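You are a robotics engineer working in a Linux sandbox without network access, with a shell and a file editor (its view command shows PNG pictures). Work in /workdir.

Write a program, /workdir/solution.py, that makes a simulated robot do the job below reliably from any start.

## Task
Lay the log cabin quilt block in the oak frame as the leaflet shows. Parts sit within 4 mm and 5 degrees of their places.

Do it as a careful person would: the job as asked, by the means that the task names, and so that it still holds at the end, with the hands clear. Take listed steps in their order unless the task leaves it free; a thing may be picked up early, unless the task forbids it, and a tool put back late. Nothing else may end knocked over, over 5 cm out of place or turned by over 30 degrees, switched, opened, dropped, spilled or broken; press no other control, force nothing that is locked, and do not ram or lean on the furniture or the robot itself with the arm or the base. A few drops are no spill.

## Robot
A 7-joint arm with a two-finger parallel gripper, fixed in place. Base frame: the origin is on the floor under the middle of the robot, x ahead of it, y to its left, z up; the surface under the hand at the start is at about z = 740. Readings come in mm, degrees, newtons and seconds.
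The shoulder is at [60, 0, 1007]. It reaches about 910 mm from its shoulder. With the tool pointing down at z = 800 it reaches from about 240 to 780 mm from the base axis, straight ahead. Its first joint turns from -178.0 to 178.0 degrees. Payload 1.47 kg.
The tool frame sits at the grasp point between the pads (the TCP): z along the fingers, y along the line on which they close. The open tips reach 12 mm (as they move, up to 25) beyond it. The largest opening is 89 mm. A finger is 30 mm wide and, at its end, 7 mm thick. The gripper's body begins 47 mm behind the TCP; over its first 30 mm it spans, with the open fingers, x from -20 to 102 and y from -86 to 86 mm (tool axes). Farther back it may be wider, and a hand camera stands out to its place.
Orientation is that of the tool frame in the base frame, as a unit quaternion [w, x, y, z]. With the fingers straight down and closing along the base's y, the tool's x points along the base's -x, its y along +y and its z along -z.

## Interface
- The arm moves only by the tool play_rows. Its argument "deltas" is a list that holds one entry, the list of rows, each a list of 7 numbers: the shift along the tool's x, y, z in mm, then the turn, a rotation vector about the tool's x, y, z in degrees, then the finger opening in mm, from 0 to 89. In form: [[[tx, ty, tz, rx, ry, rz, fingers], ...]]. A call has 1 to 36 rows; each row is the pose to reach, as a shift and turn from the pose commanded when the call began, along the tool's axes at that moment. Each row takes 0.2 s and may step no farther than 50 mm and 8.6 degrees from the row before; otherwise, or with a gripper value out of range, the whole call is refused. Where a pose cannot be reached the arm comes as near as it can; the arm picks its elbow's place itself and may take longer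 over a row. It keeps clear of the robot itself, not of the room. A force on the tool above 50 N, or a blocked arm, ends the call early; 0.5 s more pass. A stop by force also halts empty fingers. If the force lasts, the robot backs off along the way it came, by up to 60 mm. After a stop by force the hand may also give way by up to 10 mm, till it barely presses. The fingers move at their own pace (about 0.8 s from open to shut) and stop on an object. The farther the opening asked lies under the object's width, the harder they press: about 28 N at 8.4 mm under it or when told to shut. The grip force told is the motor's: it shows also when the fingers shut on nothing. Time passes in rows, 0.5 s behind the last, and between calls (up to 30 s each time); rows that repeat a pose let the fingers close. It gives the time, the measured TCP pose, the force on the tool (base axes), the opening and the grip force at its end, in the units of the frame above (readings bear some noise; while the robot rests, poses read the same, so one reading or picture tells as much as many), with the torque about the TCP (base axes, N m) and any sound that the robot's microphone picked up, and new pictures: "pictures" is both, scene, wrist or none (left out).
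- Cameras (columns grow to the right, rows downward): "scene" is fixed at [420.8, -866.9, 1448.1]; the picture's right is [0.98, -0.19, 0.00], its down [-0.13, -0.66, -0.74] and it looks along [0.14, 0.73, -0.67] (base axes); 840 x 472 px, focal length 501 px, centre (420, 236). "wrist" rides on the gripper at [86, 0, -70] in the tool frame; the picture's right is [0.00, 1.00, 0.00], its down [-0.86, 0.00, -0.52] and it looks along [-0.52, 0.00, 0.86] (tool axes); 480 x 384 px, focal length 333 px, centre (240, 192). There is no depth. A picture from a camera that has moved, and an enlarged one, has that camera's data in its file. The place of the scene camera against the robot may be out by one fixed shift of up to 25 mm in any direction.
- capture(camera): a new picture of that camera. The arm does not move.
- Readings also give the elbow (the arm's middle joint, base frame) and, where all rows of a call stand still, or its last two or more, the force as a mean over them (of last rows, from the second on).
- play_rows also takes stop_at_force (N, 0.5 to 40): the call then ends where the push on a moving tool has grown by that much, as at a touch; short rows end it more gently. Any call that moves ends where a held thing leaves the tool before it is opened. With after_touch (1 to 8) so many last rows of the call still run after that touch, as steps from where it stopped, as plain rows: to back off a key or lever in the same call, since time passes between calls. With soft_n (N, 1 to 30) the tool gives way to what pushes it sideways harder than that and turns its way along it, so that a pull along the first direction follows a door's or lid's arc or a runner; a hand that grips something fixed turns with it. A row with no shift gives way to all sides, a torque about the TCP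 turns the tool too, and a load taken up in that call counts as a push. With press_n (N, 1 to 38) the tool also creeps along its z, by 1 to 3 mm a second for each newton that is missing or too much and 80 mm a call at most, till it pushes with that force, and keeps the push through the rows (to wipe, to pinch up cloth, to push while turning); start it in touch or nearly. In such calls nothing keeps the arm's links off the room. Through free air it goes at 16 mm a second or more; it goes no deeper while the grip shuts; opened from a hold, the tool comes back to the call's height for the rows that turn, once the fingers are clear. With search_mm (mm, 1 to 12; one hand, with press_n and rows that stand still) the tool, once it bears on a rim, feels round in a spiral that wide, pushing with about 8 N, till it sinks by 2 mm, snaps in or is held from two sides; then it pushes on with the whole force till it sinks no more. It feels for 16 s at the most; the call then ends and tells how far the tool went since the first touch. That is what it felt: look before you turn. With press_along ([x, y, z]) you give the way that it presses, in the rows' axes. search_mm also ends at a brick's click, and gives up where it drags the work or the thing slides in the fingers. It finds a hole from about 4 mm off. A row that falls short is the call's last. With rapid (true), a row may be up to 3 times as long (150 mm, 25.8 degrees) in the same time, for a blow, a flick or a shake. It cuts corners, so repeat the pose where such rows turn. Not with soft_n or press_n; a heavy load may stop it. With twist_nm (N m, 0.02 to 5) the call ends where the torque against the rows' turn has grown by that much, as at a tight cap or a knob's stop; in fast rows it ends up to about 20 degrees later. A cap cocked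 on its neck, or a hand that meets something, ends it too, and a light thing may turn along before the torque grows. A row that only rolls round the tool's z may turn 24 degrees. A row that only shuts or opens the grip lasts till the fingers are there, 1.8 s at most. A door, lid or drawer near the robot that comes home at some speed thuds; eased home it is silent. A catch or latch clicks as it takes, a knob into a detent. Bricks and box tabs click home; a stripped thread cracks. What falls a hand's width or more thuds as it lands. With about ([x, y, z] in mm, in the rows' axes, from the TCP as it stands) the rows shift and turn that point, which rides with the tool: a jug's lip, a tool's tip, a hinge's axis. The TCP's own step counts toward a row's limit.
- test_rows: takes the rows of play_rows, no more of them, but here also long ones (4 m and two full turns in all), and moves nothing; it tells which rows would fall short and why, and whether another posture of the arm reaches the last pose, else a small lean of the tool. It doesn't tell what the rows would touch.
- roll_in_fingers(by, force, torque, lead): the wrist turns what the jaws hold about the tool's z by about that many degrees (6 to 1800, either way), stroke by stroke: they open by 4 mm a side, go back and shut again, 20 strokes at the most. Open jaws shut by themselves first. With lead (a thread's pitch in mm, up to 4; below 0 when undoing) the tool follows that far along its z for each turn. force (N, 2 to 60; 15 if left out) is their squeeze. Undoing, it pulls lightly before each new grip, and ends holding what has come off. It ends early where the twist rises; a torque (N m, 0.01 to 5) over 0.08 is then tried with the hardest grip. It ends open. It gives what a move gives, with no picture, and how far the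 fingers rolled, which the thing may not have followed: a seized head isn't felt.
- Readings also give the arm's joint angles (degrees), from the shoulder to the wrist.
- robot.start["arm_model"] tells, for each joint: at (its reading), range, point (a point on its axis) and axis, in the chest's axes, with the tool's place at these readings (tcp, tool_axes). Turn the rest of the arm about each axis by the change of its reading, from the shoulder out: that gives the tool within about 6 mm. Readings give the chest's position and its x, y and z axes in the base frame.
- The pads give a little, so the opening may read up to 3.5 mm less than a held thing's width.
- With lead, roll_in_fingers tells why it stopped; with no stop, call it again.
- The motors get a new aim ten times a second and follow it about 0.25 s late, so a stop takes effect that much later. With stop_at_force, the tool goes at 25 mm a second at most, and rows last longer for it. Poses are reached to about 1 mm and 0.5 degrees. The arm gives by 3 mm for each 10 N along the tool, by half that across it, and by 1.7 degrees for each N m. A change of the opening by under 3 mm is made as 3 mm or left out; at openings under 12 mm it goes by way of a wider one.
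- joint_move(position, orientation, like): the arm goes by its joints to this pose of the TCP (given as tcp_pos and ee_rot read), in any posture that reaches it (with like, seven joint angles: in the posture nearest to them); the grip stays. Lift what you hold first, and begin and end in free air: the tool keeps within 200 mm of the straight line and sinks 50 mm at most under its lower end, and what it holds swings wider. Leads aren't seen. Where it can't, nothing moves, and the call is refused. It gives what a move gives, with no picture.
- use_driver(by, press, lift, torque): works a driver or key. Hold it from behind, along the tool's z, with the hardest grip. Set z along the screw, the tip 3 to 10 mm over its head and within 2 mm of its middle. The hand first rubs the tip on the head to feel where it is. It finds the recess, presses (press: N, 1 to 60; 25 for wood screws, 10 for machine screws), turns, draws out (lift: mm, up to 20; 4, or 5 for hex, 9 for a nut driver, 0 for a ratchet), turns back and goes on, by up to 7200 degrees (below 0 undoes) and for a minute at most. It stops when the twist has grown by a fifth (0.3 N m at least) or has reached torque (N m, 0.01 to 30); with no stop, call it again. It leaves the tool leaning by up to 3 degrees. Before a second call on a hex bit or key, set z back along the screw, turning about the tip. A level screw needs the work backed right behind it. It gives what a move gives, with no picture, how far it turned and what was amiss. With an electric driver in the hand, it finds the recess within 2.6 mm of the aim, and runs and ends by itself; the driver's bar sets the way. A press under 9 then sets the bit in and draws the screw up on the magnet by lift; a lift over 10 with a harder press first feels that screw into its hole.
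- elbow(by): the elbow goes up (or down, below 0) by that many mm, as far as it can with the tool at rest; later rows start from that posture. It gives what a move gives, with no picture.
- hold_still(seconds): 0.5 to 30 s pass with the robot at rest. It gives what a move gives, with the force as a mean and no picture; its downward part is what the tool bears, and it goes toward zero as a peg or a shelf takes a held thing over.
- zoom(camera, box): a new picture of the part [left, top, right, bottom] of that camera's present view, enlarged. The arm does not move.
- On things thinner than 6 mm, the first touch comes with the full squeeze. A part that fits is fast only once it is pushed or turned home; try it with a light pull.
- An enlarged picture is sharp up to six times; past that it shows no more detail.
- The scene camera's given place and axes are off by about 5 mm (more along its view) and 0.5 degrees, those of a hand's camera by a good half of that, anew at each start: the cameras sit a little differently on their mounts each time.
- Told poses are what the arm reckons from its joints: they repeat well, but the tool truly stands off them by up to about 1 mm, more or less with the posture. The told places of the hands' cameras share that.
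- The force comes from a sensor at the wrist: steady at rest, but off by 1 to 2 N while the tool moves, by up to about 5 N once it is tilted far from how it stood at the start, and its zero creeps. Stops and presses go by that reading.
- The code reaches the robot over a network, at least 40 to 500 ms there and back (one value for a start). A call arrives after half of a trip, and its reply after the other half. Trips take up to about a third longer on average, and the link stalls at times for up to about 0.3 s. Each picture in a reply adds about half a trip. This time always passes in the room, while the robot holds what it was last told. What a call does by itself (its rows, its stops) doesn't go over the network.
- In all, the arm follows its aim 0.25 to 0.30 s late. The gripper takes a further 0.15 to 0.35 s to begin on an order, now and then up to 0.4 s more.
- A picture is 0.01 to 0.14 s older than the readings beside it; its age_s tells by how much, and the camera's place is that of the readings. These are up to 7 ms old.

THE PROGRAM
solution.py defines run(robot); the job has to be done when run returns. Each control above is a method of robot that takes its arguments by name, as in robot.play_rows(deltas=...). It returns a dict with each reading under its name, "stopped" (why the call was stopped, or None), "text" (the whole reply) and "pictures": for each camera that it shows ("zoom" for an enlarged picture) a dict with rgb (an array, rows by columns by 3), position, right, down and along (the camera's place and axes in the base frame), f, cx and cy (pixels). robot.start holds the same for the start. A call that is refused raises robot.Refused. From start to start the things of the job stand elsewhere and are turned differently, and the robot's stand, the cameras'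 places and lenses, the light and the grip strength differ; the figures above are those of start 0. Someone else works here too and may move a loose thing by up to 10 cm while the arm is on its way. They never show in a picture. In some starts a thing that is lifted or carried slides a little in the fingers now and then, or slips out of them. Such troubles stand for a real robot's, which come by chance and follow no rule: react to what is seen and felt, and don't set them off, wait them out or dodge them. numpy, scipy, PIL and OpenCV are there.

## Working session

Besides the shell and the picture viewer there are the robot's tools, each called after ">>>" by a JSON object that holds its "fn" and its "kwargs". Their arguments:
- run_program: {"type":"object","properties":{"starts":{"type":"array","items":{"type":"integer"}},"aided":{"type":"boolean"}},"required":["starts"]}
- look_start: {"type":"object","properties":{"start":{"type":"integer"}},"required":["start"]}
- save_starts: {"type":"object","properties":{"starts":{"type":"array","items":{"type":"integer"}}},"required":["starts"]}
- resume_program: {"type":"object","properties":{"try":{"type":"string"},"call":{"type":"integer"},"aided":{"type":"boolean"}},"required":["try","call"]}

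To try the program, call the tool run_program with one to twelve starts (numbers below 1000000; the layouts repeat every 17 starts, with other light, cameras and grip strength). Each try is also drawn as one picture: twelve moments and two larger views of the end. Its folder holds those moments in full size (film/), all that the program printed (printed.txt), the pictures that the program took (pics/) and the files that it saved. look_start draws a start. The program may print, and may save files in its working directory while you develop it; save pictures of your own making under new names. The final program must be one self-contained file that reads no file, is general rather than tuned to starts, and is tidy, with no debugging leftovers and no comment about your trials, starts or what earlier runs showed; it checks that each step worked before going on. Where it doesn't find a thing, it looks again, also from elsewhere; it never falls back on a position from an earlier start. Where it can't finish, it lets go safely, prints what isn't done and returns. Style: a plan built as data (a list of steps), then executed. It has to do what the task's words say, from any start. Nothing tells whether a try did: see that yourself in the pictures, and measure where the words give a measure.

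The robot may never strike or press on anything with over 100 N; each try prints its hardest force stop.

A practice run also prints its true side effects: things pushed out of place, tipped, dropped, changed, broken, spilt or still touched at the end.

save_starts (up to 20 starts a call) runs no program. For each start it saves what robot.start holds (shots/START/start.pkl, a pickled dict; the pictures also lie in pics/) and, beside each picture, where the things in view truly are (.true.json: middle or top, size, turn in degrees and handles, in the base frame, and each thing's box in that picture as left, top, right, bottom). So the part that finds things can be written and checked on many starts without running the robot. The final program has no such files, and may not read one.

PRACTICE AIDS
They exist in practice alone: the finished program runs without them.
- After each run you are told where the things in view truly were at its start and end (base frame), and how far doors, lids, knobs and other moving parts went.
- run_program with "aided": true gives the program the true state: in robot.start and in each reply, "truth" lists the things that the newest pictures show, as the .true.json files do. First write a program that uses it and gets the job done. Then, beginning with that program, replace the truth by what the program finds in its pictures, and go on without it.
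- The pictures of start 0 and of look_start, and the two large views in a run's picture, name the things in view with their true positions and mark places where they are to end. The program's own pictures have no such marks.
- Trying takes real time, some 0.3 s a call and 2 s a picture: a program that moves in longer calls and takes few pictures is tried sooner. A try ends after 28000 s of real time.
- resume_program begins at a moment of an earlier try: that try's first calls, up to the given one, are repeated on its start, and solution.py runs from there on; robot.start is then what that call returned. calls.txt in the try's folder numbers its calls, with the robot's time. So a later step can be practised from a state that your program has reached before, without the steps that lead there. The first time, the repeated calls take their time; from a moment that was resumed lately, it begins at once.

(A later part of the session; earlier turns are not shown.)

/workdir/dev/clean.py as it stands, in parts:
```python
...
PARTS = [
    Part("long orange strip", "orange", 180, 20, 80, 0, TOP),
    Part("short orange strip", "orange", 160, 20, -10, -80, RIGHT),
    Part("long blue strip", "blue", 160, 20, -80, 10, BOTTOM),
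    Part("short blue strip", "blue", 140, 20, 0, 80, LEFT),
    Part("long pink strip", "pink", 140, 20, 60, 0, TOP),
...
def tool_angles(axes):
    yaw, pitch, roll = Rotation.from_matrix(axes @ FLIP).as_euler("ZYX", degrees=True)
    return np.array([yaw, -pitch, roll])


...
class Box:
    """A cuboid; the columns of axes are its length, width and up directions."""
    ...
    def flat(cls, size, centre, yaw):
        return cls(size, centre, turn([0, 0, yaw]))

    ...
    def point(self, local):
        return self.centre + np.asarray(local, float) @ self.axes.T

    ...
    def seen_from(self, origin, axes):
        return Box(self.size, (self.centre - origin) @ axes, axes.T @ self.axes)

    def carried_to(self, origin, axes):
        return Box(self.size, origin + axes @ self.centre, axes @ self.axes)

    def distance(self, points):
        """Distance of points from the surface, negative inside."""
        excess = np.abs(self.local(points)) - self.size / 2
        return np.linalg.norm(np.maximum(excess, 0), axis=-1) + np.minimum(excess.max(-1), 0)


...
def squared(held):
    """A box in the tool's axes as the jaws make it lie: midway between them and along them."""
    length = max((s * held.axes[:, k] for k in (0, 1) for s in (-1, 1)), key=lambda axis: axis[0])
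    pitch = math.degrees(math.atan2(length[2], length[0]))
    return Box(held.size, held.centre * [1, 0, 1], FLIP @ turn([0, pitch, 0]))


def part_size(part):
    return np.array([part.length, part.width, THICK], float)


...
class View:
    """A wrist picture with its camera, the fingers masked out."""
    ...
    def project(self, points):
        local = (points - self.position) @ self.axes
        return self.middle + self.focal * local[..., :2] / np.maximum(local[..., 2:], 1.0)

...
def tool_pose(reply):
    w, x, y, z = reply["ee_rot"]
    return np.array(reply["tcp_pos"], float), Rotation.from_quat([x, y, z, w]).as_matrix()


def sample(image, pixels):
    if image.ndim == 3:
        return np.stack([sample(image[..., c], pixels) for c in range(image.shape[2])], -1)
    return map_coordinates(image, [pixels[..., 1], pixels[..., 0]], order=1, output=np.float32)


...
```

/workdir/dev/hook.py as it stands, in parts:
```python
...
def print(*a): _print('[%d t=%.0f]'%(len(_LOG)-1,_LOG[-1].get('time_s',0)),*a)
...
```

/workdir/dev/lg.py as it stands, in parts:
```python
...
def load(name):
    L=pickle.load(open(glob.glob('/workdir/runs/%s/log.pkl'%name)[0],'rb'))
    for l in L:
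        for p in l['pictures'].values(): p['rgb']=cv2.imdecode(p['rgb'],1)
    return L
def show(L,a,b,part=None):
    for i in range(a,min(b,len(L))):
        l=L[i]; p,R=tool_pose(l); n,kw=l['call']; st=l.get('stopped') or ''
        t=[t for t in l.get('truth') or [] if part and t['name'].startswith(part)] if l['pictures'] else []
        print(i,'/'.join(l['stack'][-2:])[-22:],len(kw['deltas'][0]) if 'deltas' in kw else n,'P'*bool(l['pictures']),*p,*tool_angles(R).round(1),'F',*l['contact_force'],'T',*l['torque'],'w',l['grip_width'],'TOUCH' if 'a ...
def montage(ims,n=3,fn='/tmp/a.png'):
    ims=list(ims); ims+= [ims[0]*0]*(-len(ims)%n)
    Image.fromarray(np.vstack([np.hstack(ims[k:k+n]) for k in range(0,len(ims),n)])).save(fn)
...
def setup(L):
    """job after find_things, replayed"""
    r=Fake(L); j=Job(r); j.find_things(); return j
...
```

>>> {"fn": "run_program", "kwargs": {"starts": [0,4,5,6,7,8], "aided": true}}

```text
start 0: the program ran to its end; ended at 1123 s after 513 calls; force stops 0; side effects: quilt is still touched; picture: runs/010_start0/film.png
truly, at the start (base frame, mm): red square middle [546.0, -507.0, 748.0], turned 26.0 degrees; short yellow strip middle [549.0, 207.0, 748.0], turned 6.0 degrees; long yellow strip middle [573.0, -444.0, 748.0], turned -12.0 degrees; short teal strip middle [545.0, 76.0, 748.0], turned 25.0 degrees; long teal strip middle [692.0, -273.0, 748.0], turned 24.0 degrees; short white strip middle [881.0, 185.0, 748.0], turned -8.0 degrees; long white strip middle [700.0, 137.0, 748.0], turned 0.0 degrees; short green strip middle [596.0, 322.0, 748.0], turned 22.0 degrees; long green strip middle [737.0, -345.0, 748.0], turned -3.0 degrees; short pink strip middle [503.0, -332.0, 748.0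], turned -1.0 degrees; long pink strip middle [669.0, -394.0, 748.0], turned -2.0 degrees; short blue strip middle [556.0, 141.0, 748.0], turned -8.0 degrees; long blue strip middle [742.0, 249.0, 748.0], turned 0.0 degrees; short orange strip middle [548.0, -277.0, 748.0], turned -12.0 degrees; long orange strip middle [715.0, 61.0, 748.0], turned 15.0 degrees; oak frame middle [648.0, -100.0, 750.0], turned -90.0 degrees
truly, at the end (base frame, mm): red square middle [546.0, -507.0, 748.0], turned 26.0 degrees; short yellow strip middle [549.0, 207.0, 748.0], turned 6.0 degrees; long yellow strip middle [573.0, -444.0, 748.0], turned -12.0 degrees; short teal strip middle [630.0, -79.0, 761.0], turned 0.0 degrees; long teal strip middle [589.0, -92.0, 760.0], turned -90.0 degrees; short white strip middle [620.0, -142.0, 760.0], turned 0.0 degrees; long white strip middle [670.0, -101.0, 760.0], turned -90.0 degrees; short green strip middle [630.0, -40.0, 760.0], turned 0.0 degrees; long green strip middle [569.0, -91.0, 760.0], turned -90.0 degrees; short pink strip middle [620.0, -162.0, 760.0], turned 0.0 degrees; long pink strip middle [690.0, -101.0, 760.0], turned -90.0 degrees; short blue strip middle [630.0, -20.0, 760.0], turned 0.0 degrees; long blue strip middle [549.0, -91.0, 760.0], turned -90.0 degrees; short orange strip middle [620.0, -181.0, 760.0], turned 0.0 degrees; long orange strip middle [710.0, -101.0, 760.0], turned -90.0 degrees; oak frame middle [647.0, -101.0, 750.0], turned -90.0 degrees
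[75 t=179] long blue strip: the part did not go down into its place; trying again
[209 t=469] short green strip: the fingers did not close on the part; trying again
[314 t=696] short teal strip: an end of the part stands on a wall; trying again
[332 t=735] short teal strip: an end of the part stands on a wall; trying again
[351 t=775] short teal strip: an end of the part stands on a wall; trying again
[369 t=813] short teal strip: an end of the part stands on a wall; trying again
[387 t=852] short teal strip: an end of the part stands on a wall; trying again
[405 t=891] short teal strip: an end of the part stands on a wall; trying again
[423 t=929] short teal strip: an end of the part stands on a wall; trying again
[441 t=968] short teal strip: an end of the part stands on a wall; trying again
[459 t=1007] short teal strip: an end of the part stands on a wall; trying again
[477 t=1045] short teal strip: an end of the part stands on a wall; trying again
[495 t=1084] short teal strip: an end of the part stands on a wall; trying again
[513 t=1122] short teal strip: an end of the part stands on a wall; trying again
[513 t=1122] Stopped: the short teal strip could not be laid. Not done: lay the short teal strip; lay the long yellow strip; lay the short yellow strip; lay the red square; check the block

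start 4: the program ran to its end; ended at 280 s after 129 calls; force stops 0; side effects: none; picture: runs/010_start4/film.png
truly, at the start (base frame, mm): red square middle [455.0, -366.0, 748.0], turned -14.0 degrees; short yellow strip middle [423.0, 213.0, 748.0], turned 25.0 degrees; long yellow strip middle [590.0, -437.0, 748.0], turned 5.0 degrees; short teal strip middle [449.0, 49.0, 748.0], turned 14.0 degrees; long teal strip middle [762.0, -262.0, 748.0], turned 4.0 degrees; short white strip middle [808.0, 294.0, 748.0], turned 5.0 degrees; long white strip middle [732.0, 154.0, 748.0], turned -2.0 degrees; short green strip middle [596.0, 310.0, 748.0], turned -19.0 degrees; long green strip middle [728.0, -358.0, 748.0], turned -5.0 degrees; short pink strip middle [574.0, -360.0, 748.0], turned 13.0 degrees; long pink strip middle [736.0, -441.0, 748.0], turned 28.0 degrees; short blue strip middle [472.0, 137.0, 748.0], turned -5.0 degrees; long blue strip middle [662.0, 213.0, 748.0], turned -13.0 degrees; short orange strip middle [518.0, -282.0, 748.0], turned -22.0 degrees; long orange strip middle [709.0, 110.0, 748.0], turned -4.0 degrees
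truly, at the end (base frame, mm): red square middle [455.0, -366.0, 748.0], turned -14.0 degrees; short yellow strip middle [423.0, 213.0, 748.0], turned 25.0 degrees; long yellow strip middle [590.0, -437.0, 748.0], turned 5.0 degrees; short teal strip middle [449.0, 49.0, 748.0], turned 14.0 degrees; long teal strip middle [762.0, -262.0, 748.0], turned 4.0 degrees; short white strip middle [808.0, 294.0, 748.0], turned 5.0 degrees; long white strip middle [732.0, 154.0, 748.0], turned -2.0 degrees; long green strip middle [728.0, -358.0, 748.0], turned -5.0 degrees; short pink strip middle [574.0, -360.0, 748.0], turned 13.0 degrees; long pink strip middle [692.0, -99.0, 760.0], turned -90.0 degrees; short blue strip middle [631.0, -19.0, 760.0], turned 0.0 degrees; long blue strip middle [550.0, -90.0, 760.0], turned -90.0 degrees; short orange strip middle [622.0, -180.0, 760.0], turned 0.0 degrees; long orange strip middle [711.0, -99.0, 760.0], turned -90.0 degrees; oak frame middle [648.0, -99.0, 750.0], turned -90.0 degrees; leaflet middle [923.0, -17.0, 873.0], turned -87.0 degrees
[124 t=270] long pink strip: the strip stopped -3 mm short of its wall; trying again
[129 t=280] Stopped: there is no way to grip the long pink strip. Not done: lay the long pink strip; lay the short pink strip; lay the long green strip; lay the short green strip; lay the long white strip; lay the short white strip; lay the long teal strip; lay the short teal strip; lay the long yellow strip; lay the short yellow strip; lay the red square; check the block

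start 5: the program ran to its end; ended at 586 s after 280 calls; force stops 0; side effects: none; picture: runs/010_start5/film.png
truly, at the start (base frame, mm): red square middle [463.0, -484.0, 748.0], turned -19.0 degrees; short yellow strip middle [408.0, 116.0, 748.0], turned 33.0 degrees; long yellow strip middle [469.0, -411.0, 748.0], turned -10.0 degrees; short teal strip middle [452.0, -10.0, 748.0], turned 39.0 degrees; long teal strip middle [742.0, -259.0, 748.0], turned -4.0 degrees; short white strip middle [674.0, 333.0, 748.0], turned 36.0 degrees; long white strip middle [769.0, 152.0, 748.0], turned 1.0 degrees; short green strip middle [490.0, 284.0, 748.0], turned 18.0 degrees; long green strip middle [724.0, -365.0, 748.0], turned 2.0 degrees; short pink strip middle [486.0, -331.0, 748.0], turned 35.0 degrees; long pink strip middle [747.0, -431.0, 748.0], turned -15.0 degrees; short blue strip middle [590.0, 160.0, 748.0], turned 3.0 degrees; long blue strip middle [715.0, 210.0, 748.0], turned -7.0 degrees; short orange strip middle [529.0, -256.0, 748.0], turned 0.0 degrees; long orange strip middle [718.0, 110.0, 748.0], turned 3.0 degrees; oak frame middle [648.0, -100.0, 750.0], turned -90.0 degrees
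truly, at the end (base frame, mm): red square middle [463.0, -484.0, 748.0], turned -19.0 degrees; short yellow strip middle [408.0, 116.0, 748.0], turned 33.0 degrees; long yellow strip middle [469.0, -411.0, 748.0], turned -10.0 degrees; short teal strip middle [452.0, -10.0, 748.0], turned 39.0 degrees; long teal strip middle [588.0, -92.0, 760.0], turned -90.0 degrees; short white strip middle [619.0, -142.0, 760.0], turned 0.0 degrees; long white strip middle [670.0, -101.0, 760.0], turned -90.0 degrees; short green strip middle [630.0, -40.0, 760.0], turned 0.0 degrees; long green strip middle [568.0, -91.0, 760.0], turned -90.0 degrees; short pink strip middle [619.0, -162.0, 760.0], turned 0.0 degrees; long pink strip middle [690.0, -101.0, 760.0], turned -90.0 degrees; short blue strip middle [629.0, -20.0, 760.0], turned 0.0 degrees; long blue strip middle [548.0, -91.0, 760.0], turned -90.0 degrees; short orange strip middle [619.0, -181.0, 760.0], turned 0.0 degrees; long orange strip middle [709.0, -101.0, 760.0], turned -90.0 degrees; oak frame middle [647.0, -101.0, 750.0], turned -90.0 degrees
[275 t=578] long teal strip: the part is not seen in its place; trying again
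[280 t=586] Stopped: there is no way to grip the long teal strip. Not done: lay the long teal strip; lay the short teal strip; lay the long yellow strip; lay the short yellow strip; lay the red square; check the block

start 6: the program ran to its end; ended at 1067 s after 496 calls; force stops 0; side effects: quilt is still touched; picture: runs/010_start6/film.png
truly, at the start (base frame, mm): red square middle [478.0, -482.0, 748.0], turned 6.0 degrees; short yellow strip middle [557.0, 229.0, 748.0], turned 23.0 degrees; long yellow strip middle [422.0, -308.0, 748.0], turned -27.0 degrees; short teal strip middle [544.0, 84.0, 748.0], turned -1.0 degrees; long teal strip middle [751.0, -307.0, 748.0], turned -11.0 degrees; short white strip middle [754.0, 264.0, 748.0], turned -10.0 degrees; long white strip middle [700.0, 157.0, 748.0], turned -14.0 degrees; short green strip middle [570.0, 324.0, 748.0], turned -26.0 degrees; long green strip middle [807.0, -355.0, 748.0], turned -1.0 degrees; short pink strip middle [607.0, -357.0, 748.0], turned -1.0 degrees; long pink strip middle [703.0, -399.0, 748.0], turned -1.0 degrees; short blue strip middle [548.0, 143.0, 748.0], turned 2.0 degrees; long blue strip middle [689.0, 214.0, 748.0], turned 5.0 degrees; short orange strip middle [593.0, -301.0, 748.0], turned -3.0 degrees; long orange strip middle [699.0, 70.0, 748.0], turned 10.0 degrees; oak frame middle [648.0, -100.0, 750.0], turned -90.0 degrees
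truly, at the end (base frame, mm): red square middle [478.0, -482.0, 748.0], turned 6.0 degrees; short yellow strip middle [557.0, 229.0, 748.0], turned 23.0 degrees; long yellow strip middle [422.0, -308.0, 748.0], turned -27.0 degrees; short teal strip middle [631.0, -80.0, 761.0], turned 0.0 degrees; long teal strip middle [589.0, -92.0, 760.0], turned -90.0 degrees; short white strip middle [620.0, -142.0, 760.0], turned 0.0 degrees; long white strip middle [671.0, -101.0, 760.0], turned -90.0 degrees; short green strip middle [630.0, -40.0, 760.0], turned 0.0 degrees; long green strip middle [569.0, -91.0, 760.0], turned -90.0 degrees; short pink strip middle [620.0, -161.0, 760.0], turned 0.0 degrees; long pink strip middle [690.0, -101.0, 760.0], turned -90.0 degrees; short blue strip middle [630.0, -20.0, 760.0], turned 0.0 degrees; long blue strip middle [549.0, -91.0, 760.0], turned -90.0 degrees; short orange strip middle [620.0, -181.0, 760.0], turned 0.0 degrees; long orange strip middle [710.0, -101.0, 760.0], turned -90.0 degrees; oak frame middle [647.0, -101.0, 750.0], turned -90.0 degrees
[149 t=332] long green strip: the part is not in the fingers as it should be; trying again
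[298 t=653] short teal strip: an end of the part stands on a wall; trying again
[316 t=690] short teal strip: an end of the part stands on a wall; trying again
[334 t=728] short teal strip: an end of the part stands on a wall; trying again
[352 t=766] short teal strip: an end of the part stands on a wall; trying again
[370 t=804] short teal strip: an end of the part stands on a wall; trying again
[388 t=841] short teal strip: an end of the part stands on a wall; trying again
[406 t=878] short teal strip: an end of the part stands on a wall; trying again
[424 t=916] short teal strip: an end of the part stands on a wall; trying again
[442 t=954] short teal strip: an end of the part stands on a wall; trying again
[460 t=992] short teal strip: an end of the part stands on a wall; trying again
[478 t=1029] short teal strip: an end of the part stands on a wall; trying again
[496 t=1067] short teal strip: an end of the part stands on a wall; trying again
[496 t=1067] Stopped: the short teal strip could not be laid. Not done: lay the short teal strip; lay the long yellow strip; lay the short yellow strip; lay the red square; check the block

start 7: the program ran to its end; ended at 524 s after 220 calls; force stops 0; side effects: none; picture: runs/010_start7/film.png
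truly, at the start (base frame, mm): red square middle [579.0, -484.0, 748.0], turned -34.0 degrees; short yellow strip middle [408.0, 164.0, 748.0], turned 1.0 degrees; long yellow strip middle [563.0, -424.0, 748.0], turned 3.0 degrees; short teal strip middle [486.0, 65.0, 748.0], turned 30.0 degrees; long teal strip middle [739.0, -281.0, 748.0], turned -19.0 degrees; short white strip middle [876.0, 268.0, 748.0], turned 22.0 degrees; long white strip middle [701.0, 144.0, 748.0], turned -25.0 degrees; short green strip middle [518.0, 305.0, 748.0], turned -2.0 degrees; long green strip middle [754.0, -356.0, 748.0], turned 18.0 degrees; short pink strip middle [546.0, -381.0, 748.0], turned -2.0 degrees; long pink strip middle [773.0, -420.0, 748.0], turned -3.0 degrees; short blue strip middle [533.0, 164.0, 748.0], turned 3.0 degrees; long blue strip middle [658.0, 229.0, 748.0], turned 14.0 degrees; short orange strip middle [512.0, -292.0, 748.0], turned 18.0 degrees; long orange strip middle [713.0, 78.0, 748.0], turned -4.0 degrees
truly, at the end (base frame, mm): short yellow strip middle [408.0, 164.0, 748.0], turned 1.0 degrees; short teal strip middle [486.0, 65.0, 748.0], turned 30.0 degrees; long teal strip middle [739.0, -281.0, 748.0], turned -19.0 degrees; short white strip middle [876.0, 268.0, 748.0], turned 22.0 degrees; long white strip middle [701.0, 144.0, 748.0], turned -25.0 degrees; short green strip middle [518.0, 305.0, 748.0], turned -2.0 degrees; long green strip middle [754.0, -356.0, 748.0], turned 18.0 degrees; long pink strip middle [773.0, -420.0, 748.0], turned -3.0 degrees; short blue strip middle [533.0, 164.0, 748.0], turned 3.0 degrees; long blue strip middle [624.0, 79.0, 750.0], turned -172.0 degrees; oak frame middle [647.0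, -100.0, 750.0], turned -90.0 degrees; leaflet middle [930.0, 6.0, 873.0], turned -92.0 degrees
[70 t=175] long blue strip: the strip stopped -3 mm short of its wall; trying again
[80 t=201] long blue strip: the fingers did not close on the part; trying again
[97 t=244] long blue strip: an end of the part stands on a wall; trying again
[107 t=266] long blue strip: the part is not in the fingers as it should be; trying again
[220 t=524] Stopped: the long blue strip could not be laid. Not done: lay the long blue strip; lay the short blue strip; lay the long pink strip; lay the short pink strip; lay the long green strip; lay the short green strip; lay the long white strip; lay the short white strip; lay the long teal strip; lay the short teal strip; lay the long yellow strip; lay the short yellow strip; lay the red square; check the block

start 8: the program ran to its end; ended at 254 s after 112 calls; force stops 0; side effects: none; picture: runs/010_start8/film.png
truly, at the start (base frame, mm): red square middle [523.0, -492.0, 748.0], turned -13.0 degrees; short yellow strip middle [511.0, 171.0, 748.0], turned -3.0 degrees; long yellow strip middle [657.0, -405.0, 748.0], turned 32.0 degrees; short teal strip middle [636.0, 148.0, 748.0], turned 22.0 degrees; long teal strip middle [760.0, -254.0, 748.0], turned 19.0 degrees; short white strip middle [622.0, 334.0, 748.0], turned 38.0 degrees; long white strip middle [756.0, 137.0, 748.0], turned 11.0 degrees; short green strip middle [439.0, 242.0, 748.0], turned -2.0 degrees; long green strip middle [738.0, -331.0, 748.0], turned 6.0 degrees; short pink strip middle [524.0, -348.0, 748.0], turned -9.0 degrees; long pink strip middle [779.0, -439.0, 748.0], turned 35.0 degrees; short blue strip middle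 [505.0, 132.0, 748.0], turned -2.0 degrees; long blue strip middle [669.0, 243.0, 748.0], turned 4.0 degrees; short orange strip middle [563.0, -289.0, 748.0], turned 6.0 degrees; long orange strip middle [707.0, 75.0, 748.0], turned 10.0 degrees
truly, at the end (base frame, mm): red square middle [523.0, -492.0, 748.0], turned -13.0 degrees; short yellow strip middle [511.0, 171.0, 748.0], turned -3.0 degrees; long yellow strip middle [657.0, -405.0, 748.0], turned 32.0 degrees; short teal strip middle [636.0, 148.0, 748.0], turned 22.0 degrees; long teal strip middle [760.0, -254.0, 748.0], turned 19.0 degrees; short white strip middle [622.0, 334.0, 748.0], turned 38.0 degrees; long white strip middle [753.0, 204.0, 748.0], turned 7.0 degrees; short green strip middle [439.0, 242.0, 748.0], turned -2.0 degrees; long green strip middle [738.0, -331.0, 748.0], turned 6.0 degrees; short pink strip middle [524.0, -348.0, 748.0], turned -9.0 degrees; long pink strip middle [779.0, -439.0, 748.0], turned 35.0 degrees; short blue strip middle [505.0, 132.0, 748.0], turned -2.0 degrees; long blue strip middle [549.0, -91.0, 760.0], turned -90.0 degrees; short orange strip middle [619.0, -181.0, 760.0], turned 0.0 degrees; long orange strip middle [710.0, -101.0, 760.0], turned -90.0 degrees; oak frame middle [647.0, -101.0, 750.0], turned -90.0 degrees
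[17 t=52] long orange strip: the part is not in the fingers as it should be; trying again
[45 t=111] short orange strip: the part is not in the fingers as it should be; trying again
[53 t=127] short orange strip: the fingers met something on the way down; trying again
[107 t=243] long blue strip: the strip stopped -3 mm short of its wall; trying again
[112 t=253] Stopped: there is no way to grip the long blue strip. Not done: lay the long blue strip; lay the short blue strip; lay the long pink strip; lay the short pink strip; lay the long green strip; lay the short green strip; lay the long white strip; lay the short white strip; lay the long teal strip; lay the short teal strip; lay the long yellow strip; lay the short yellow strip; lay the red square; check the block
```

```bash
cd /workdir && sed -i "s/,'T',\*l\['torque'\]//" dev/lg.py && (python3 dev/lg.py 010_start8 15 20 "long orange"; python3 dev/lg.py 010_start8 42 56 "short orange"; echo; python3 dev/lg.py 010_start6 145 152 "long green"; echo;  python3 dev/lg.py 010_start7 68 112 "long blue"; echo; python3 dev/lg.py 010_start0 70 77 "long blue"; python3 dev/lg.py 010_start0 203 212 "short green") | sed 's/attempt\///'
```

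```text
15 pick 7  729.3 78.2 768.8 10.0 0.0 0.1 F 0.0 -0.6 0.2 w 33.5 
16 pick 2  729.1 78.2 768.4 10.0 0.0 0.1 F 0.1 -0.4 0.2 w 19.6 
17 pick 5 P 729.3 78.1 811.8 10.0 0.0 0.1 F 0.1 -0.3 0.2 w 0.0 stopped in row 5: the held thing left the tool; the commanded pose is  707.0 75.0 748.0 11.0 0
18 lay/recover 1  728.9 78.0 813.7 10.0 0.0 0.1 F 0.1 -0.3 0.3 w 0.0 
19 look/travel 10 P 670.5 70.2 902.1 6.5 31.0 0.1 F 0.1 -0.7 0.4 w 88.4  707.0 75.0 748.0 11.0 0
42 pick 7  576.4 -287.5 769.4 6.0 0.2 0.1 F 0.1 -0.6 0.6 w 33.5 
43 pick 2  576.5 -287.5 769.4 6.0 0.2 0.1 F 0.0 -0.8 0.5 w 20.0 
44 pick 5 P 575.7 -287.6 811.8 6.0 0.2 0.1 F 0.1 -0.3 0.3 w 19.6  563.0 -289.0 791.0 6.0 0
45 carry/travel 8 P 623.9 -160.5 810.8 -0.1 0.9 -0.1 F 0.1 -0.4 0.5 w 0.0 stopped in row 7: the held thing left the tool; the commanded pose is  602.0 -176.0 765.0 9.0 5
46 lay/recover 1  623.7 -160.5 813.9 -0.1 0.9 -0.1 F 0.1 -0.8 0.4 w 0.0 
47 look/travel 10 P 575.1 -150.8 901.4 -16.1 30.9 -0.1 F 0.2 -1.2 0.5 w 88.8  602.0 -176.0 765.0 9.0 5
48 look/travel 5 P 547.7 -219.6 891.9 -24.3 30.9 -0.1 F 0.1 -1.0 0.7 w 88.8  602.0 -176.0 765.0 9.0 5
49 look/travel 5 P 589.3 -173.1 896.3 -18.5 21.3 0.2 F 0.3 -0.9 0.3 w 88.8  602.0 -176.0 765.0 9.0 5
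50 look/travel 5 P 583.8 -113.9 891.8 -12.1 30.7 -0.3 F 0.2 -1.0 0.7 w 88.8  602.0 -176.0 765.0 9.0 5
51 pick/travel 11 P 566.8 -174.6 847.1 9.3 -3.1 -27.0 F 0.0 -0.8 0.2 w 69.9  602.0 -176.0 765.0 9.0 5
52 pick 4  567.5 -175.6 811.9 9.3 -3.6 -27.5 F 0.2 -1.0 0.3 w 23.7 
53 pick 7  568.2 -175.1 804.1 8.8 -3.6 -27.4 F 0.1 -1.0 0.6 w 23.7 TOUCH
54 lay/recover 1  567.9 -175.0 814.3 8.8 -3.6 -27.4 F 0.3 -1.1 0.2 w 23.7 
55 look/travel 13 P 568.2 -166.7 901.4 -17.9 31.2 -0.2 F 0.3 -0.8 0.4 w 88.8  603.0 -176.0 765.0 9.0 5

145 pick 4  759.0 -355.1 797.4 -0.8 18.1 -0.1 F -0.3 -0.2 -0.1 w 33.7 
146 pick 7  759.5 -355.9 772.6 -0.8 18.1 -0.1 F -0.3 0.1 -0.3 w 33.7 
147 pick 2  759.5 -355.8 772.3 -0.8 18.1 -0.1 F -0.3 -0.2 -0.1 w 20.1 
148 pick 5 P 759.0 -355.9 814.4 -0.8 18.1 -0.1 F -0.4 -0.1 -0.5 w 20.1  807.0 -357.0 790.0 -1.0 0
149 carry/travel 10 P 649.1 -307.5 815.0 -17.0 18.4 0.1 F -0.5 0.0 -0.2 w 0.0 stopped in row 6: the held thing left the tool; the commanded pose is  747.0 -340.0 748.0 -9.0 0
150 lay/recover 1  649.2 -307.5 815.0 -17.0 18.4 0.1 F -0.3 -0.2 -0.3 w 0.0 
151 look/travel 8 P 582.8 -277.5 901.9 -28.2 31.3 -0.0 F -0.4 -0.3 0.0 w 88.7  747.0 -340.0 748.0 -9.0 0

68 push_home 5  591.0 -90.3 786.5 -90.2 -0.2 -0.1 F -0.2 0.1 -0.1 w 0.0 
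69 push_home 21  564.5 -89.3 787.0 -90.2 -0.3 -0.0 F 2.0 0.0 0.6 w 0.0 TOUCH
70 push_home 7  570.1 -90.2 811.8 -90.2 -0.2 -0.0 F -0.3 -0.3 -0.2 w 0.0 
71 lay/recover 1  571.0 -89.2 813.6 -90.2 -0.3 -0.0 F -0.3 -0.1 -0.1 w 0.0 
72 look/travel 18 P 532.5 -83.6 901.3 -9.7 31.2 -0.5 F -0.2 0.2 -0.2 w 88.9  549.0 -91.0 760.0 -90.0 0
73 look/travel 5 P 501.8 -135.1 891.4 -17.2 30.7 0.2 F -0.2 0.0 -0.2 w 88.9  549.0 -91.0 760.0 -90.0 0
74 look/travel 5 P 535.6 -83.4 896.6 -9.9 21.1 0.1 F -0.1 -0.1 -0.2 w 88.9  549.0 -91.0 760.0 -90.0 0
75 look/travel 5 P 520.6 -26.5 891.3 -3.6 31.0 0.0 F 0.0 0.1 0.0 w 88.9  549.0 -91.0 760.0 -90.0 0
76 pick/travel 15 P 552.2 -90.9 842.8 60.3 -3.0 5.6 F -0.4 -0.1 0.0 w 69.8  549.0 -91.0 760.0 -90.0 0
77 pick 4  551.7 -91.3 806.8 60.0 -3.4 6.0 F -0.2 0.1 -0.1 w 54.0 
78 pick 7  551.4 -91.5 780.6 60.0 -3.0 5.8 F -0.1 0.0 0.1 w 54.0 
79 pick 2  557.7 -93.0 782.9 61.6 -2.3 4.6 F 10.6 -2.3 -0.1 w 34.6 
80 pick 1  557.4 -92.8 783.4 61.7 -2.2 4.5 F -0.2 0.0 -0.1 w 54.0 
81 lay/recover 4  552.3 -92.3 811.0 59.9 -2.6 5.3 F -0.1 0.2 -0.2 w 54.0 
82 look/travel 17 P 512.5 -83.2 901.5 -10.6 30.7 -0.3 F -0.1 0.1 -0.3 w 88.9  559.0 -91.0 760.0 -97.0 0
83 look/travel 5 P 514.0 -136.7 892.4 -16.5 30.9 0.0 F -0.1 0.0 -0.1 w 88.9  559.0 -91.0 760.0 -97.0 0
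84 look/travel 5 P 548.0 -84.3 896.1 -9.9 21.2 -0.0 F -0.1 0.0 0.1 w 88.9  559.0 -91.0 760.0 -97.0 0
85 look/travel 5 P 532.3 -25.6 891.5 -3.2 31.0 0.1 F 0.1 0.0 0.1 w 88.9  559.0 -91.0 760.0 -97.0 0
86 pick/travel 18 P 568.3 -39.0 844.4 82.3 0.4 9.1 F -0.4 -0.1 0.0 w 69.8  559.0 -91.0 760.0 -97.0 0
87 pick 4  569.5 -38.4 806.3 82.4 0.2 8.8 F -0.2 -0.3 0.0 w 27.7 
88 pick 7  568.9 -39.1 780.8 82.4 0.2 9.0 F -0.2 -0.2 0.2 w 27.7 
89 pick 2  569.2 -39.0 781.2 82.4 0.2 8.7 F 1.1 -0.2 1.1 w 20.9 
90 pick 4 P 569.4 -38.2 813.4 82.4 0.3 8.9 F -0.2 -0.1 -0.4 w 20.5  559.0 -90.0 791.0 -98.0 5
91 carry/travel 25  570.7 -129.9 813.7 -83.4 1.0 0.3 F 0.0 0.1 -0.3 w 20.5 
92 carry/travel 3 P 570.6 -132.8 812.4 -90.0 0.4 -0.1 F -0.1 0.0 -0.3 w 20.5  570.0 -80.0 790.0 90.0 4
93 insert 3  570.2 -141.0 805.7 -90.3 0.2 0.3 F -0.1 0.2 -0.3 w 20.5 
94 insert 6  570.5 -140.7 794.5 -90.5 -0.2 -0.0 F -0.1 -0.2 -0.2 w 20.5 
95 insert 14  570.3 -143.5 794.4 -90.5 -0.3 0.2 F -0.1 0.3 0.0 w 20.5 TOUCH
96 insert 15  570.7 -142.3 781.9 -89.9 0.5 -0.5 F -0.3 -0.4 1.2 w 20.2 TOUCH
97 measure_hold/view 1 P 570.8 -142.3 781.9 -89.9 0.6 -0.5 F -0.3 0.1 0.9 w 20.2  570.0 -90.0 760.0 90.0 2
98 lay/recover 5 P 570.4 -142.3 813.5 -89.8 0.8 -0.5 F -0.1 -0.3 -0.5 w 20.2  570.0 -90.0 792.0 90.0 2
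99 carry/travel 12 P 559.7 -312.2 805.6 -32.3 -8.8 -0.2 F -0.1 -0.2 -0.6 w 20.2  513.0 -283.0 793.0 148.0 9
100 recover/set_aside 7  559.2 -312.4 773.5 -31.7 -8.5 0.5 F -1.1 0.2 2.1 w 20.2 
101 recover/set_aside 11  559.4 -312.3 773.5 -31.8 -8.6 0.3 F -0.5 0.2 0.8 w 20.2 TOUCH
102 recover/set_aside 3  558.5 -311.8 807.9 -31.8 -8.6 0.3 F -0.4 -0.2 -0.6 w 20.2 
103 carry/travel 9 P 622.5 -260.5 806.1 6.7 -8.7 0.0 F -0.2 -0.2 -0.4 w 20.2  568.0 -267.0 793.0 -173.0 9
104 recover/set_aside 7  621.2 -260.4 773.2 7.2 -8.1 -0.2 F -0.3 -0.2 0.2 w 20.2 TOUCH
105 recover/set_aside 3  621.2 -260.9 809.0 7.2 -8.1 -0.2 F -0.2 -0.1 -0.5 w 20.2 
106 carry/travel 15 P 683.5 87.6 805.1 8.1 -8.0 0.1 F -0.1 -0.2 -0.3 w 20.2  629.0 80.0 792.0 -172.0 8
107 recover/set_aside 7  683.6 87.9 793.0 8.1 -8.2 0.1 F -0.1 0.1 -0.2 w 0.0 stopped in row 3: the held thing left the tool; the commanded pose is 
108 lay/recover 3  683.0 87.8 813.5 8.1 -8.0 0.1 F -0.1 0.0 0.0 w 0.0 
109 look/travel 11 P 587.6 74.0 902.3 7.9 30.7 0.2 F -0.2 -0.1 -0.3 w 88.9  630.0 89.0 750.0 -174.0 90
110 look/travel 6 P 474.3 87.3 891.2 12.0 31.2 -0.3 F -0.1 -0.2 -0.2 w 88.9  630.0 89.0 750.0 -174.0 90
111 look/travel 5 P 479.4 147.3 896.1 19.2 20.9 0.1 F 0.0 -0.2 0.0 w 88.9  630.0 89.0 750.0 -174.0 90

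70 carry/travel 25 P 567.6 -92.8 811.5 -90.5 1.1 0.3 F 0.1 -0.6 -0.2 w 19.5  568.0 -79.0 791.0 -91.0 1
71 insert 3  570.2 -102.5 806.4 -90.4 -0.8 -0.2 F 0.1 -0.4 -0.5 w 19.5 
72 insert 6  569.2 -102.1 796.2 -90.2 -0.4 -0.1 F 0.0 -0.3 -0.3 w 19.5 
73 insert 14  569.5 -107.1 796.3 -90.2 -0.3 -0.0 F 0.1 0.0 0.2 w 19.5 TOUCH
74 insert 16  569.4 -105.4 793.9 -90.2 0.4 -0.2 F 0.0 0.5 0.1 w 19.5 TOUCH
75 insert 13  569.3 -105.6 793.9 -90.2 0.4 -0.2 F -0.2 0.4 0.1 w 19.5 TOUCH
76 lay/recover 3 P 568.6 -106.7 814.2 -90.2 0.4 -0.1 F 0.1 0.0 -0.3 w 19.5  569.0 -93.0 794.0 -90.0 1
203 look/travel 16 P 563.2 -88.7 881.5 -10.1 15.9 -0.1 F -1.4 -0.1 0.3 w 88.8  596.0 322.0 748.0 22.0 0
204 look/travel 13 P 564.1 304.4 901.5 31.2 31.0 -0.3 F -2.2 0.3 0.0 w 88.8  596.0 322.0 748.0 22.0 0
205 pick/travel 9 P 595.1 322.5 830.0 21.8 0.1 0.3 F -0.2 -0.4 -0.3 w 70.0  596.0 322.0 748.0 22.0 0
206 pick 4  595.7 323.1 795.4 21.3 -0.1 0.0 F -0.3 -0.3 -0.1 w 34.0 
207 pick 7  595.7 323.0 768.5 21.8 -0.1 0.0 F -0.2 -0.4 0.0 w 34.0 
208 pick 2  595.8 323.0 768.7 21.8 -0.1 0.0 F -0.2 -0.2 0.0 w 0.0 
209 pick 1  595.8 323.0 768.7 21.8 -0.1 0.0 F -0.1 -0.3 -0.1 w 34.0 
210 lay/recover 5  595.8 323.4 814.7 21.8 -0.0 0.0 F -0.3 -0.3 -0.2 w 34.0 
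211 look/travel 10 P 563.0 303.6 900.8 30.9 31.1 0.1 F -2.4 0.7 -0.3 w 88.8  675.0 341.0 748.0 21.0 0
```

```bash
cd /workdir && cat > dev/ih.py <<'E'
import sys
exec(open('/workdir/dev/lg.py').read().split("if __name__")[0])
def held_sets(L):
    """yield (part, idx of closing call, truth before, [idx of held pictures])"""
    T={}; cur=None
    for i,l in enumerate(L):
        w=l['grip_width']; holding=12<w<43 and l['finger_force']>15
        if holding and cur is None:
            p,R=tool_pose(l)
            def d(n):
                t=T[n]; return Box.flat(t['size'],t['centre'],t['yaw']).distance(p+R[:,2]*20)
            n=min((n for n in T if n not in('leaflet','oak frame')),key=d)
            cur=([q for q in PARTS if q.name==n][0],i,T[n],[])
        if cur and not holding: yield cur; cur=None
        if cur and l['pictures']: cur[3].append(i)
        for t in l.get('truth') or []: T[t['name']]=t
if __name__=='__main__':
  for name in sys.argv[1:]:
    L=load(name); print(name)
    for part,i0,t0,idx in held_sets(L):
        p0,R0=tool_pose(L[i0]); c0=(np.array(t0['centre'])-p0)@R0; out=[]; big=False
        for i in idx:
            t=[t for t in L[i]['truth'] if t['name']==part.name]
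            if not t: continue
            p,R=tool_pose(L[i]); c=(np.array(t[0]['centre'])-p)@R-c0
            dt=t[0]['tilt']-abs(tool_angles(R)[1]-tool_angles(R0)[1])
            out.append('%d:(%.0f %.0f %.0f)'%(i,c[0],c[2],dt)); big|=abs(c[[0,2]]).max()>1.8 or abs(dt)>1.6
        if big: print('  ',part.name,c0.round(0),*out[:6])
E
python3 dev/ih.py 008_start{0,1,2,3} 010_start{0,4,5,6,7,8}
```

```text
008_start0
008_start1
   long blue strip [-13.   0.  21.] 59:(-1 0 -0) 60:(-1 1 2) 65:(-1 1 1)
008_start2
008_start3
010_start0
010_start4
010_start5
010_start6
   long green strip [45. 25. 21.] 159:(11 -1 1) 160:(11 -1 -0)
   short teal strip [-1. -1. 21.] 310:(1 1 0) 311:(-0 0 0) 316:(0 -0 -0) 317:(-0 3 -0) 318:(0 3 -0)
   short teal strip [-0. -1. 21.] 382:(0 0 -0) 383:(0 3 -0) 388:(-0 3 0) 389:(0 3 0) 390:(1 2 0)
   short teal strip [ 0. -0. 21.] 454:(-1 0 0) 455:(-0 2 0) 460:(-1 2 0) 461:(-1 1 -0) 462:(-1 2 -0)
010_start7
   long blue strip [-53.  -0.  21.] 90:(0 1 5) 92:(-0 1 4) 97:(0 0 2) 98:(0 -1 1) 99:(0 -0 0) 103:(1 -0 0)
   long blue strip [-6. -0. 17.] 117:(-0 -0 89) 118:(-0 0 90)
   long blue strip [-12.   0.  18.] 131:(-0 -1 90) 132:(-0 0 90)
   long blue strip [-0.  1. 16.] 145:(-1 0 90) 146:(-0 1 90)
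   long blue strip [-1.  0. 17.] 159:(0 0 90) 160:(0 0 90)
   long blue strip [-1.  0. 18.] 173:(0 1 90) 174:(0 -0 90)
   long blue strip [-2.  1. 18.] 187:(1 -0 90) 188:(1 -0 90)
   long blue strip [-1. -1. 18.] 201:(-1 1 90) 202:(-1 0 89)
   long blue strip [-2. -1. 17.] 215:(-1 -1 90) 216:(-1 1 90)
010_start8
   short orange strip [66. -1. 20.] 63:(-1 0 4) 64:(-0 -1 -3)
```

```bash
cd /workdir && cat > dev/mkih.py <<'E'
import sys
exec(open('/workdir/dev/ih.py').read().split("if __name__=='__main__':\n  for name")[0])
D=[]
for name in sys.argv[1:]:
    L=load(name); j=setup(L); seen={}
    for part,i0,t0,idx in held_sets(L):
        seen[part]=seen.get(part,0)+1
        if t0['tilt'] or seen[part]>2: continue
        p0,R0=tool_pose(L[i0]); prior=Box.flat(part_size(part),t0['centre'],t0['yaw']).seen_from(p0,R0)
        if abs(prior.centre[1])>4: continue
        prior=squared(prior)
        for i in idx[:3]:
            t=[t for t in L[i]['truth'] if t['name']==part.name]
            if not t: continue
            p,R=tool_pose(L[i]); c=(np.array(t[0]['centre'])-p)@R
            l={k:L[i][k] for k in('tcp_pos','ee_rot','grip_width','pictures','stack')}
            D.append(dict(name=name,i=i,part=PARTS.index(part),prior=(prior.size,prior.centre,prior.axes),now=c,l=l,mount=j.mount,ref=j.table_chroma))
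pickle.dump(D,open('/workdir/dev/ih.pkl','wb')); print(len(D))
E
python3 dev/mkih.py 008_start{1,2,3} 010_start{0,4,5,6,7,8}
cat > /tmp/t.py <<'E'
exec(open('/workdir/dev/lg.py').read().split("if __name__")[0])
import matplotlib; matplotlib.use('Agg'); import matplotlib.pyplot as plt
D=pickle.load(open('/workdir/dev/ih.pkl','rb'))
sel=[d for d in D if d['name'] in('010_start0','010_start5') and d['part'] in(0,3,5,7,8,10) and d['l']['stack'][-1] in('pick','travel')]
fig,ax=plt.subplots(4,6,figsize=(19,10))
for d,a in zip(sel,ax.flat):
    v=View(d['l'],d['mount']); p,R=tool_pose(d['l']); h=Box(*d['prior']); b=h.carried_to(p,R)
    x=28-h.centre[0]; ys=np.linspace(-15,15,121)
    prof=np.mean([sample(d['l']['pictures']['wrist']['rgb'].astype('f4'),v.project(b.point(np.stack([ys*0+x+k,ys,ys*0+7],1)))) for k in(-2,-1,0,1,2)],0)
    for c,k in zip('rgb',range(3)): a.plot(ys,prof[:,k],c)
    a.axvline(-10,c='k',lw=.5); a.axvline(10,c='k',lw=.5); a.set_title('%s %d'%(d['name'][4:],d['i']),fontsize=9)
plt.tight_layout(); plt.savefig('/tmp/a.png',dpi=90)
E
python3 /tmp/t.py
```

```text
201Traceback (most recent call last):
  File "/tmp/t.py", line 2, in <module>
    import matplotlib; matplotlib.use('Agg'); import matplotlib.pyplot as plt
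    ^^^^^^^^^^^^^^^^^
ModuleNotFoundError: No module named 'matplotlib'
```

View /tmp/a.png

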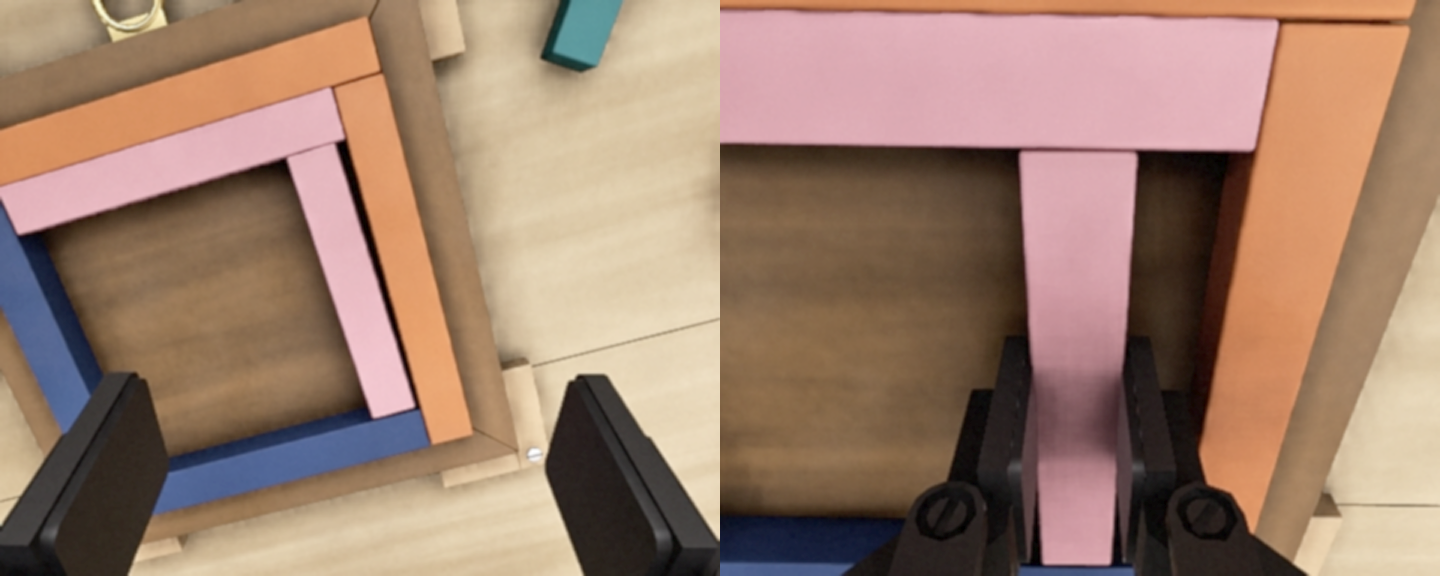

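```bash
cd /workdir && cat > /tmp/t.py <<'E'
exec(open('/workdir/dev/lg.py').read().split("if __name__")[0])
D=pickle.load(open('/workdir/dev/ih.pkl','rb'))
sel=[d for d in D if d['name'] in('010_start0','010_start5') and d['part'] in(0,3,5,7,8,10) and d['l']['stack'][-1] in('pick','travel')]
ims=[]
for d in sel[:24]:
    v=View(d['l'],d['mount']); p,R=tool_pose(d['l']); h=Box(*d['prior']); b=h.carried_to(p,R)
    x=28-h.centre[0]; ys=np.linspace(-14,14,280)
    prof=np.mean([sample(d['l']['pictures']['wrist']['rgb'].astype('f4'),v.project(b.point(np.stack([ys*0+x+k,ys,ys*0+7],1)))) for k in(-2,-1,0,1,2)],0)
    im=np.full((220,284,3),255,'u1')
    for c,k in zip(((255,0,0),(0,160,0),(0,0,255)),range(3)): cv2.polylines(im,[np.stack([np.arange(280),215-prof[:,k]*.85],1).astype('i4')],False,c,1,cv2.LINE_AA)
    im[:,40]=im[:,240]=128; im[-1]=im[:,-1]=0; cv2.putText(im,'%s %d'%(d['name'][4:],d['i']),(60,12),0,.4,(0,0,0)); ims.append(im)
montage(ims,6)
E
python3 /tmp/t.py
```

```text
(no output)
```

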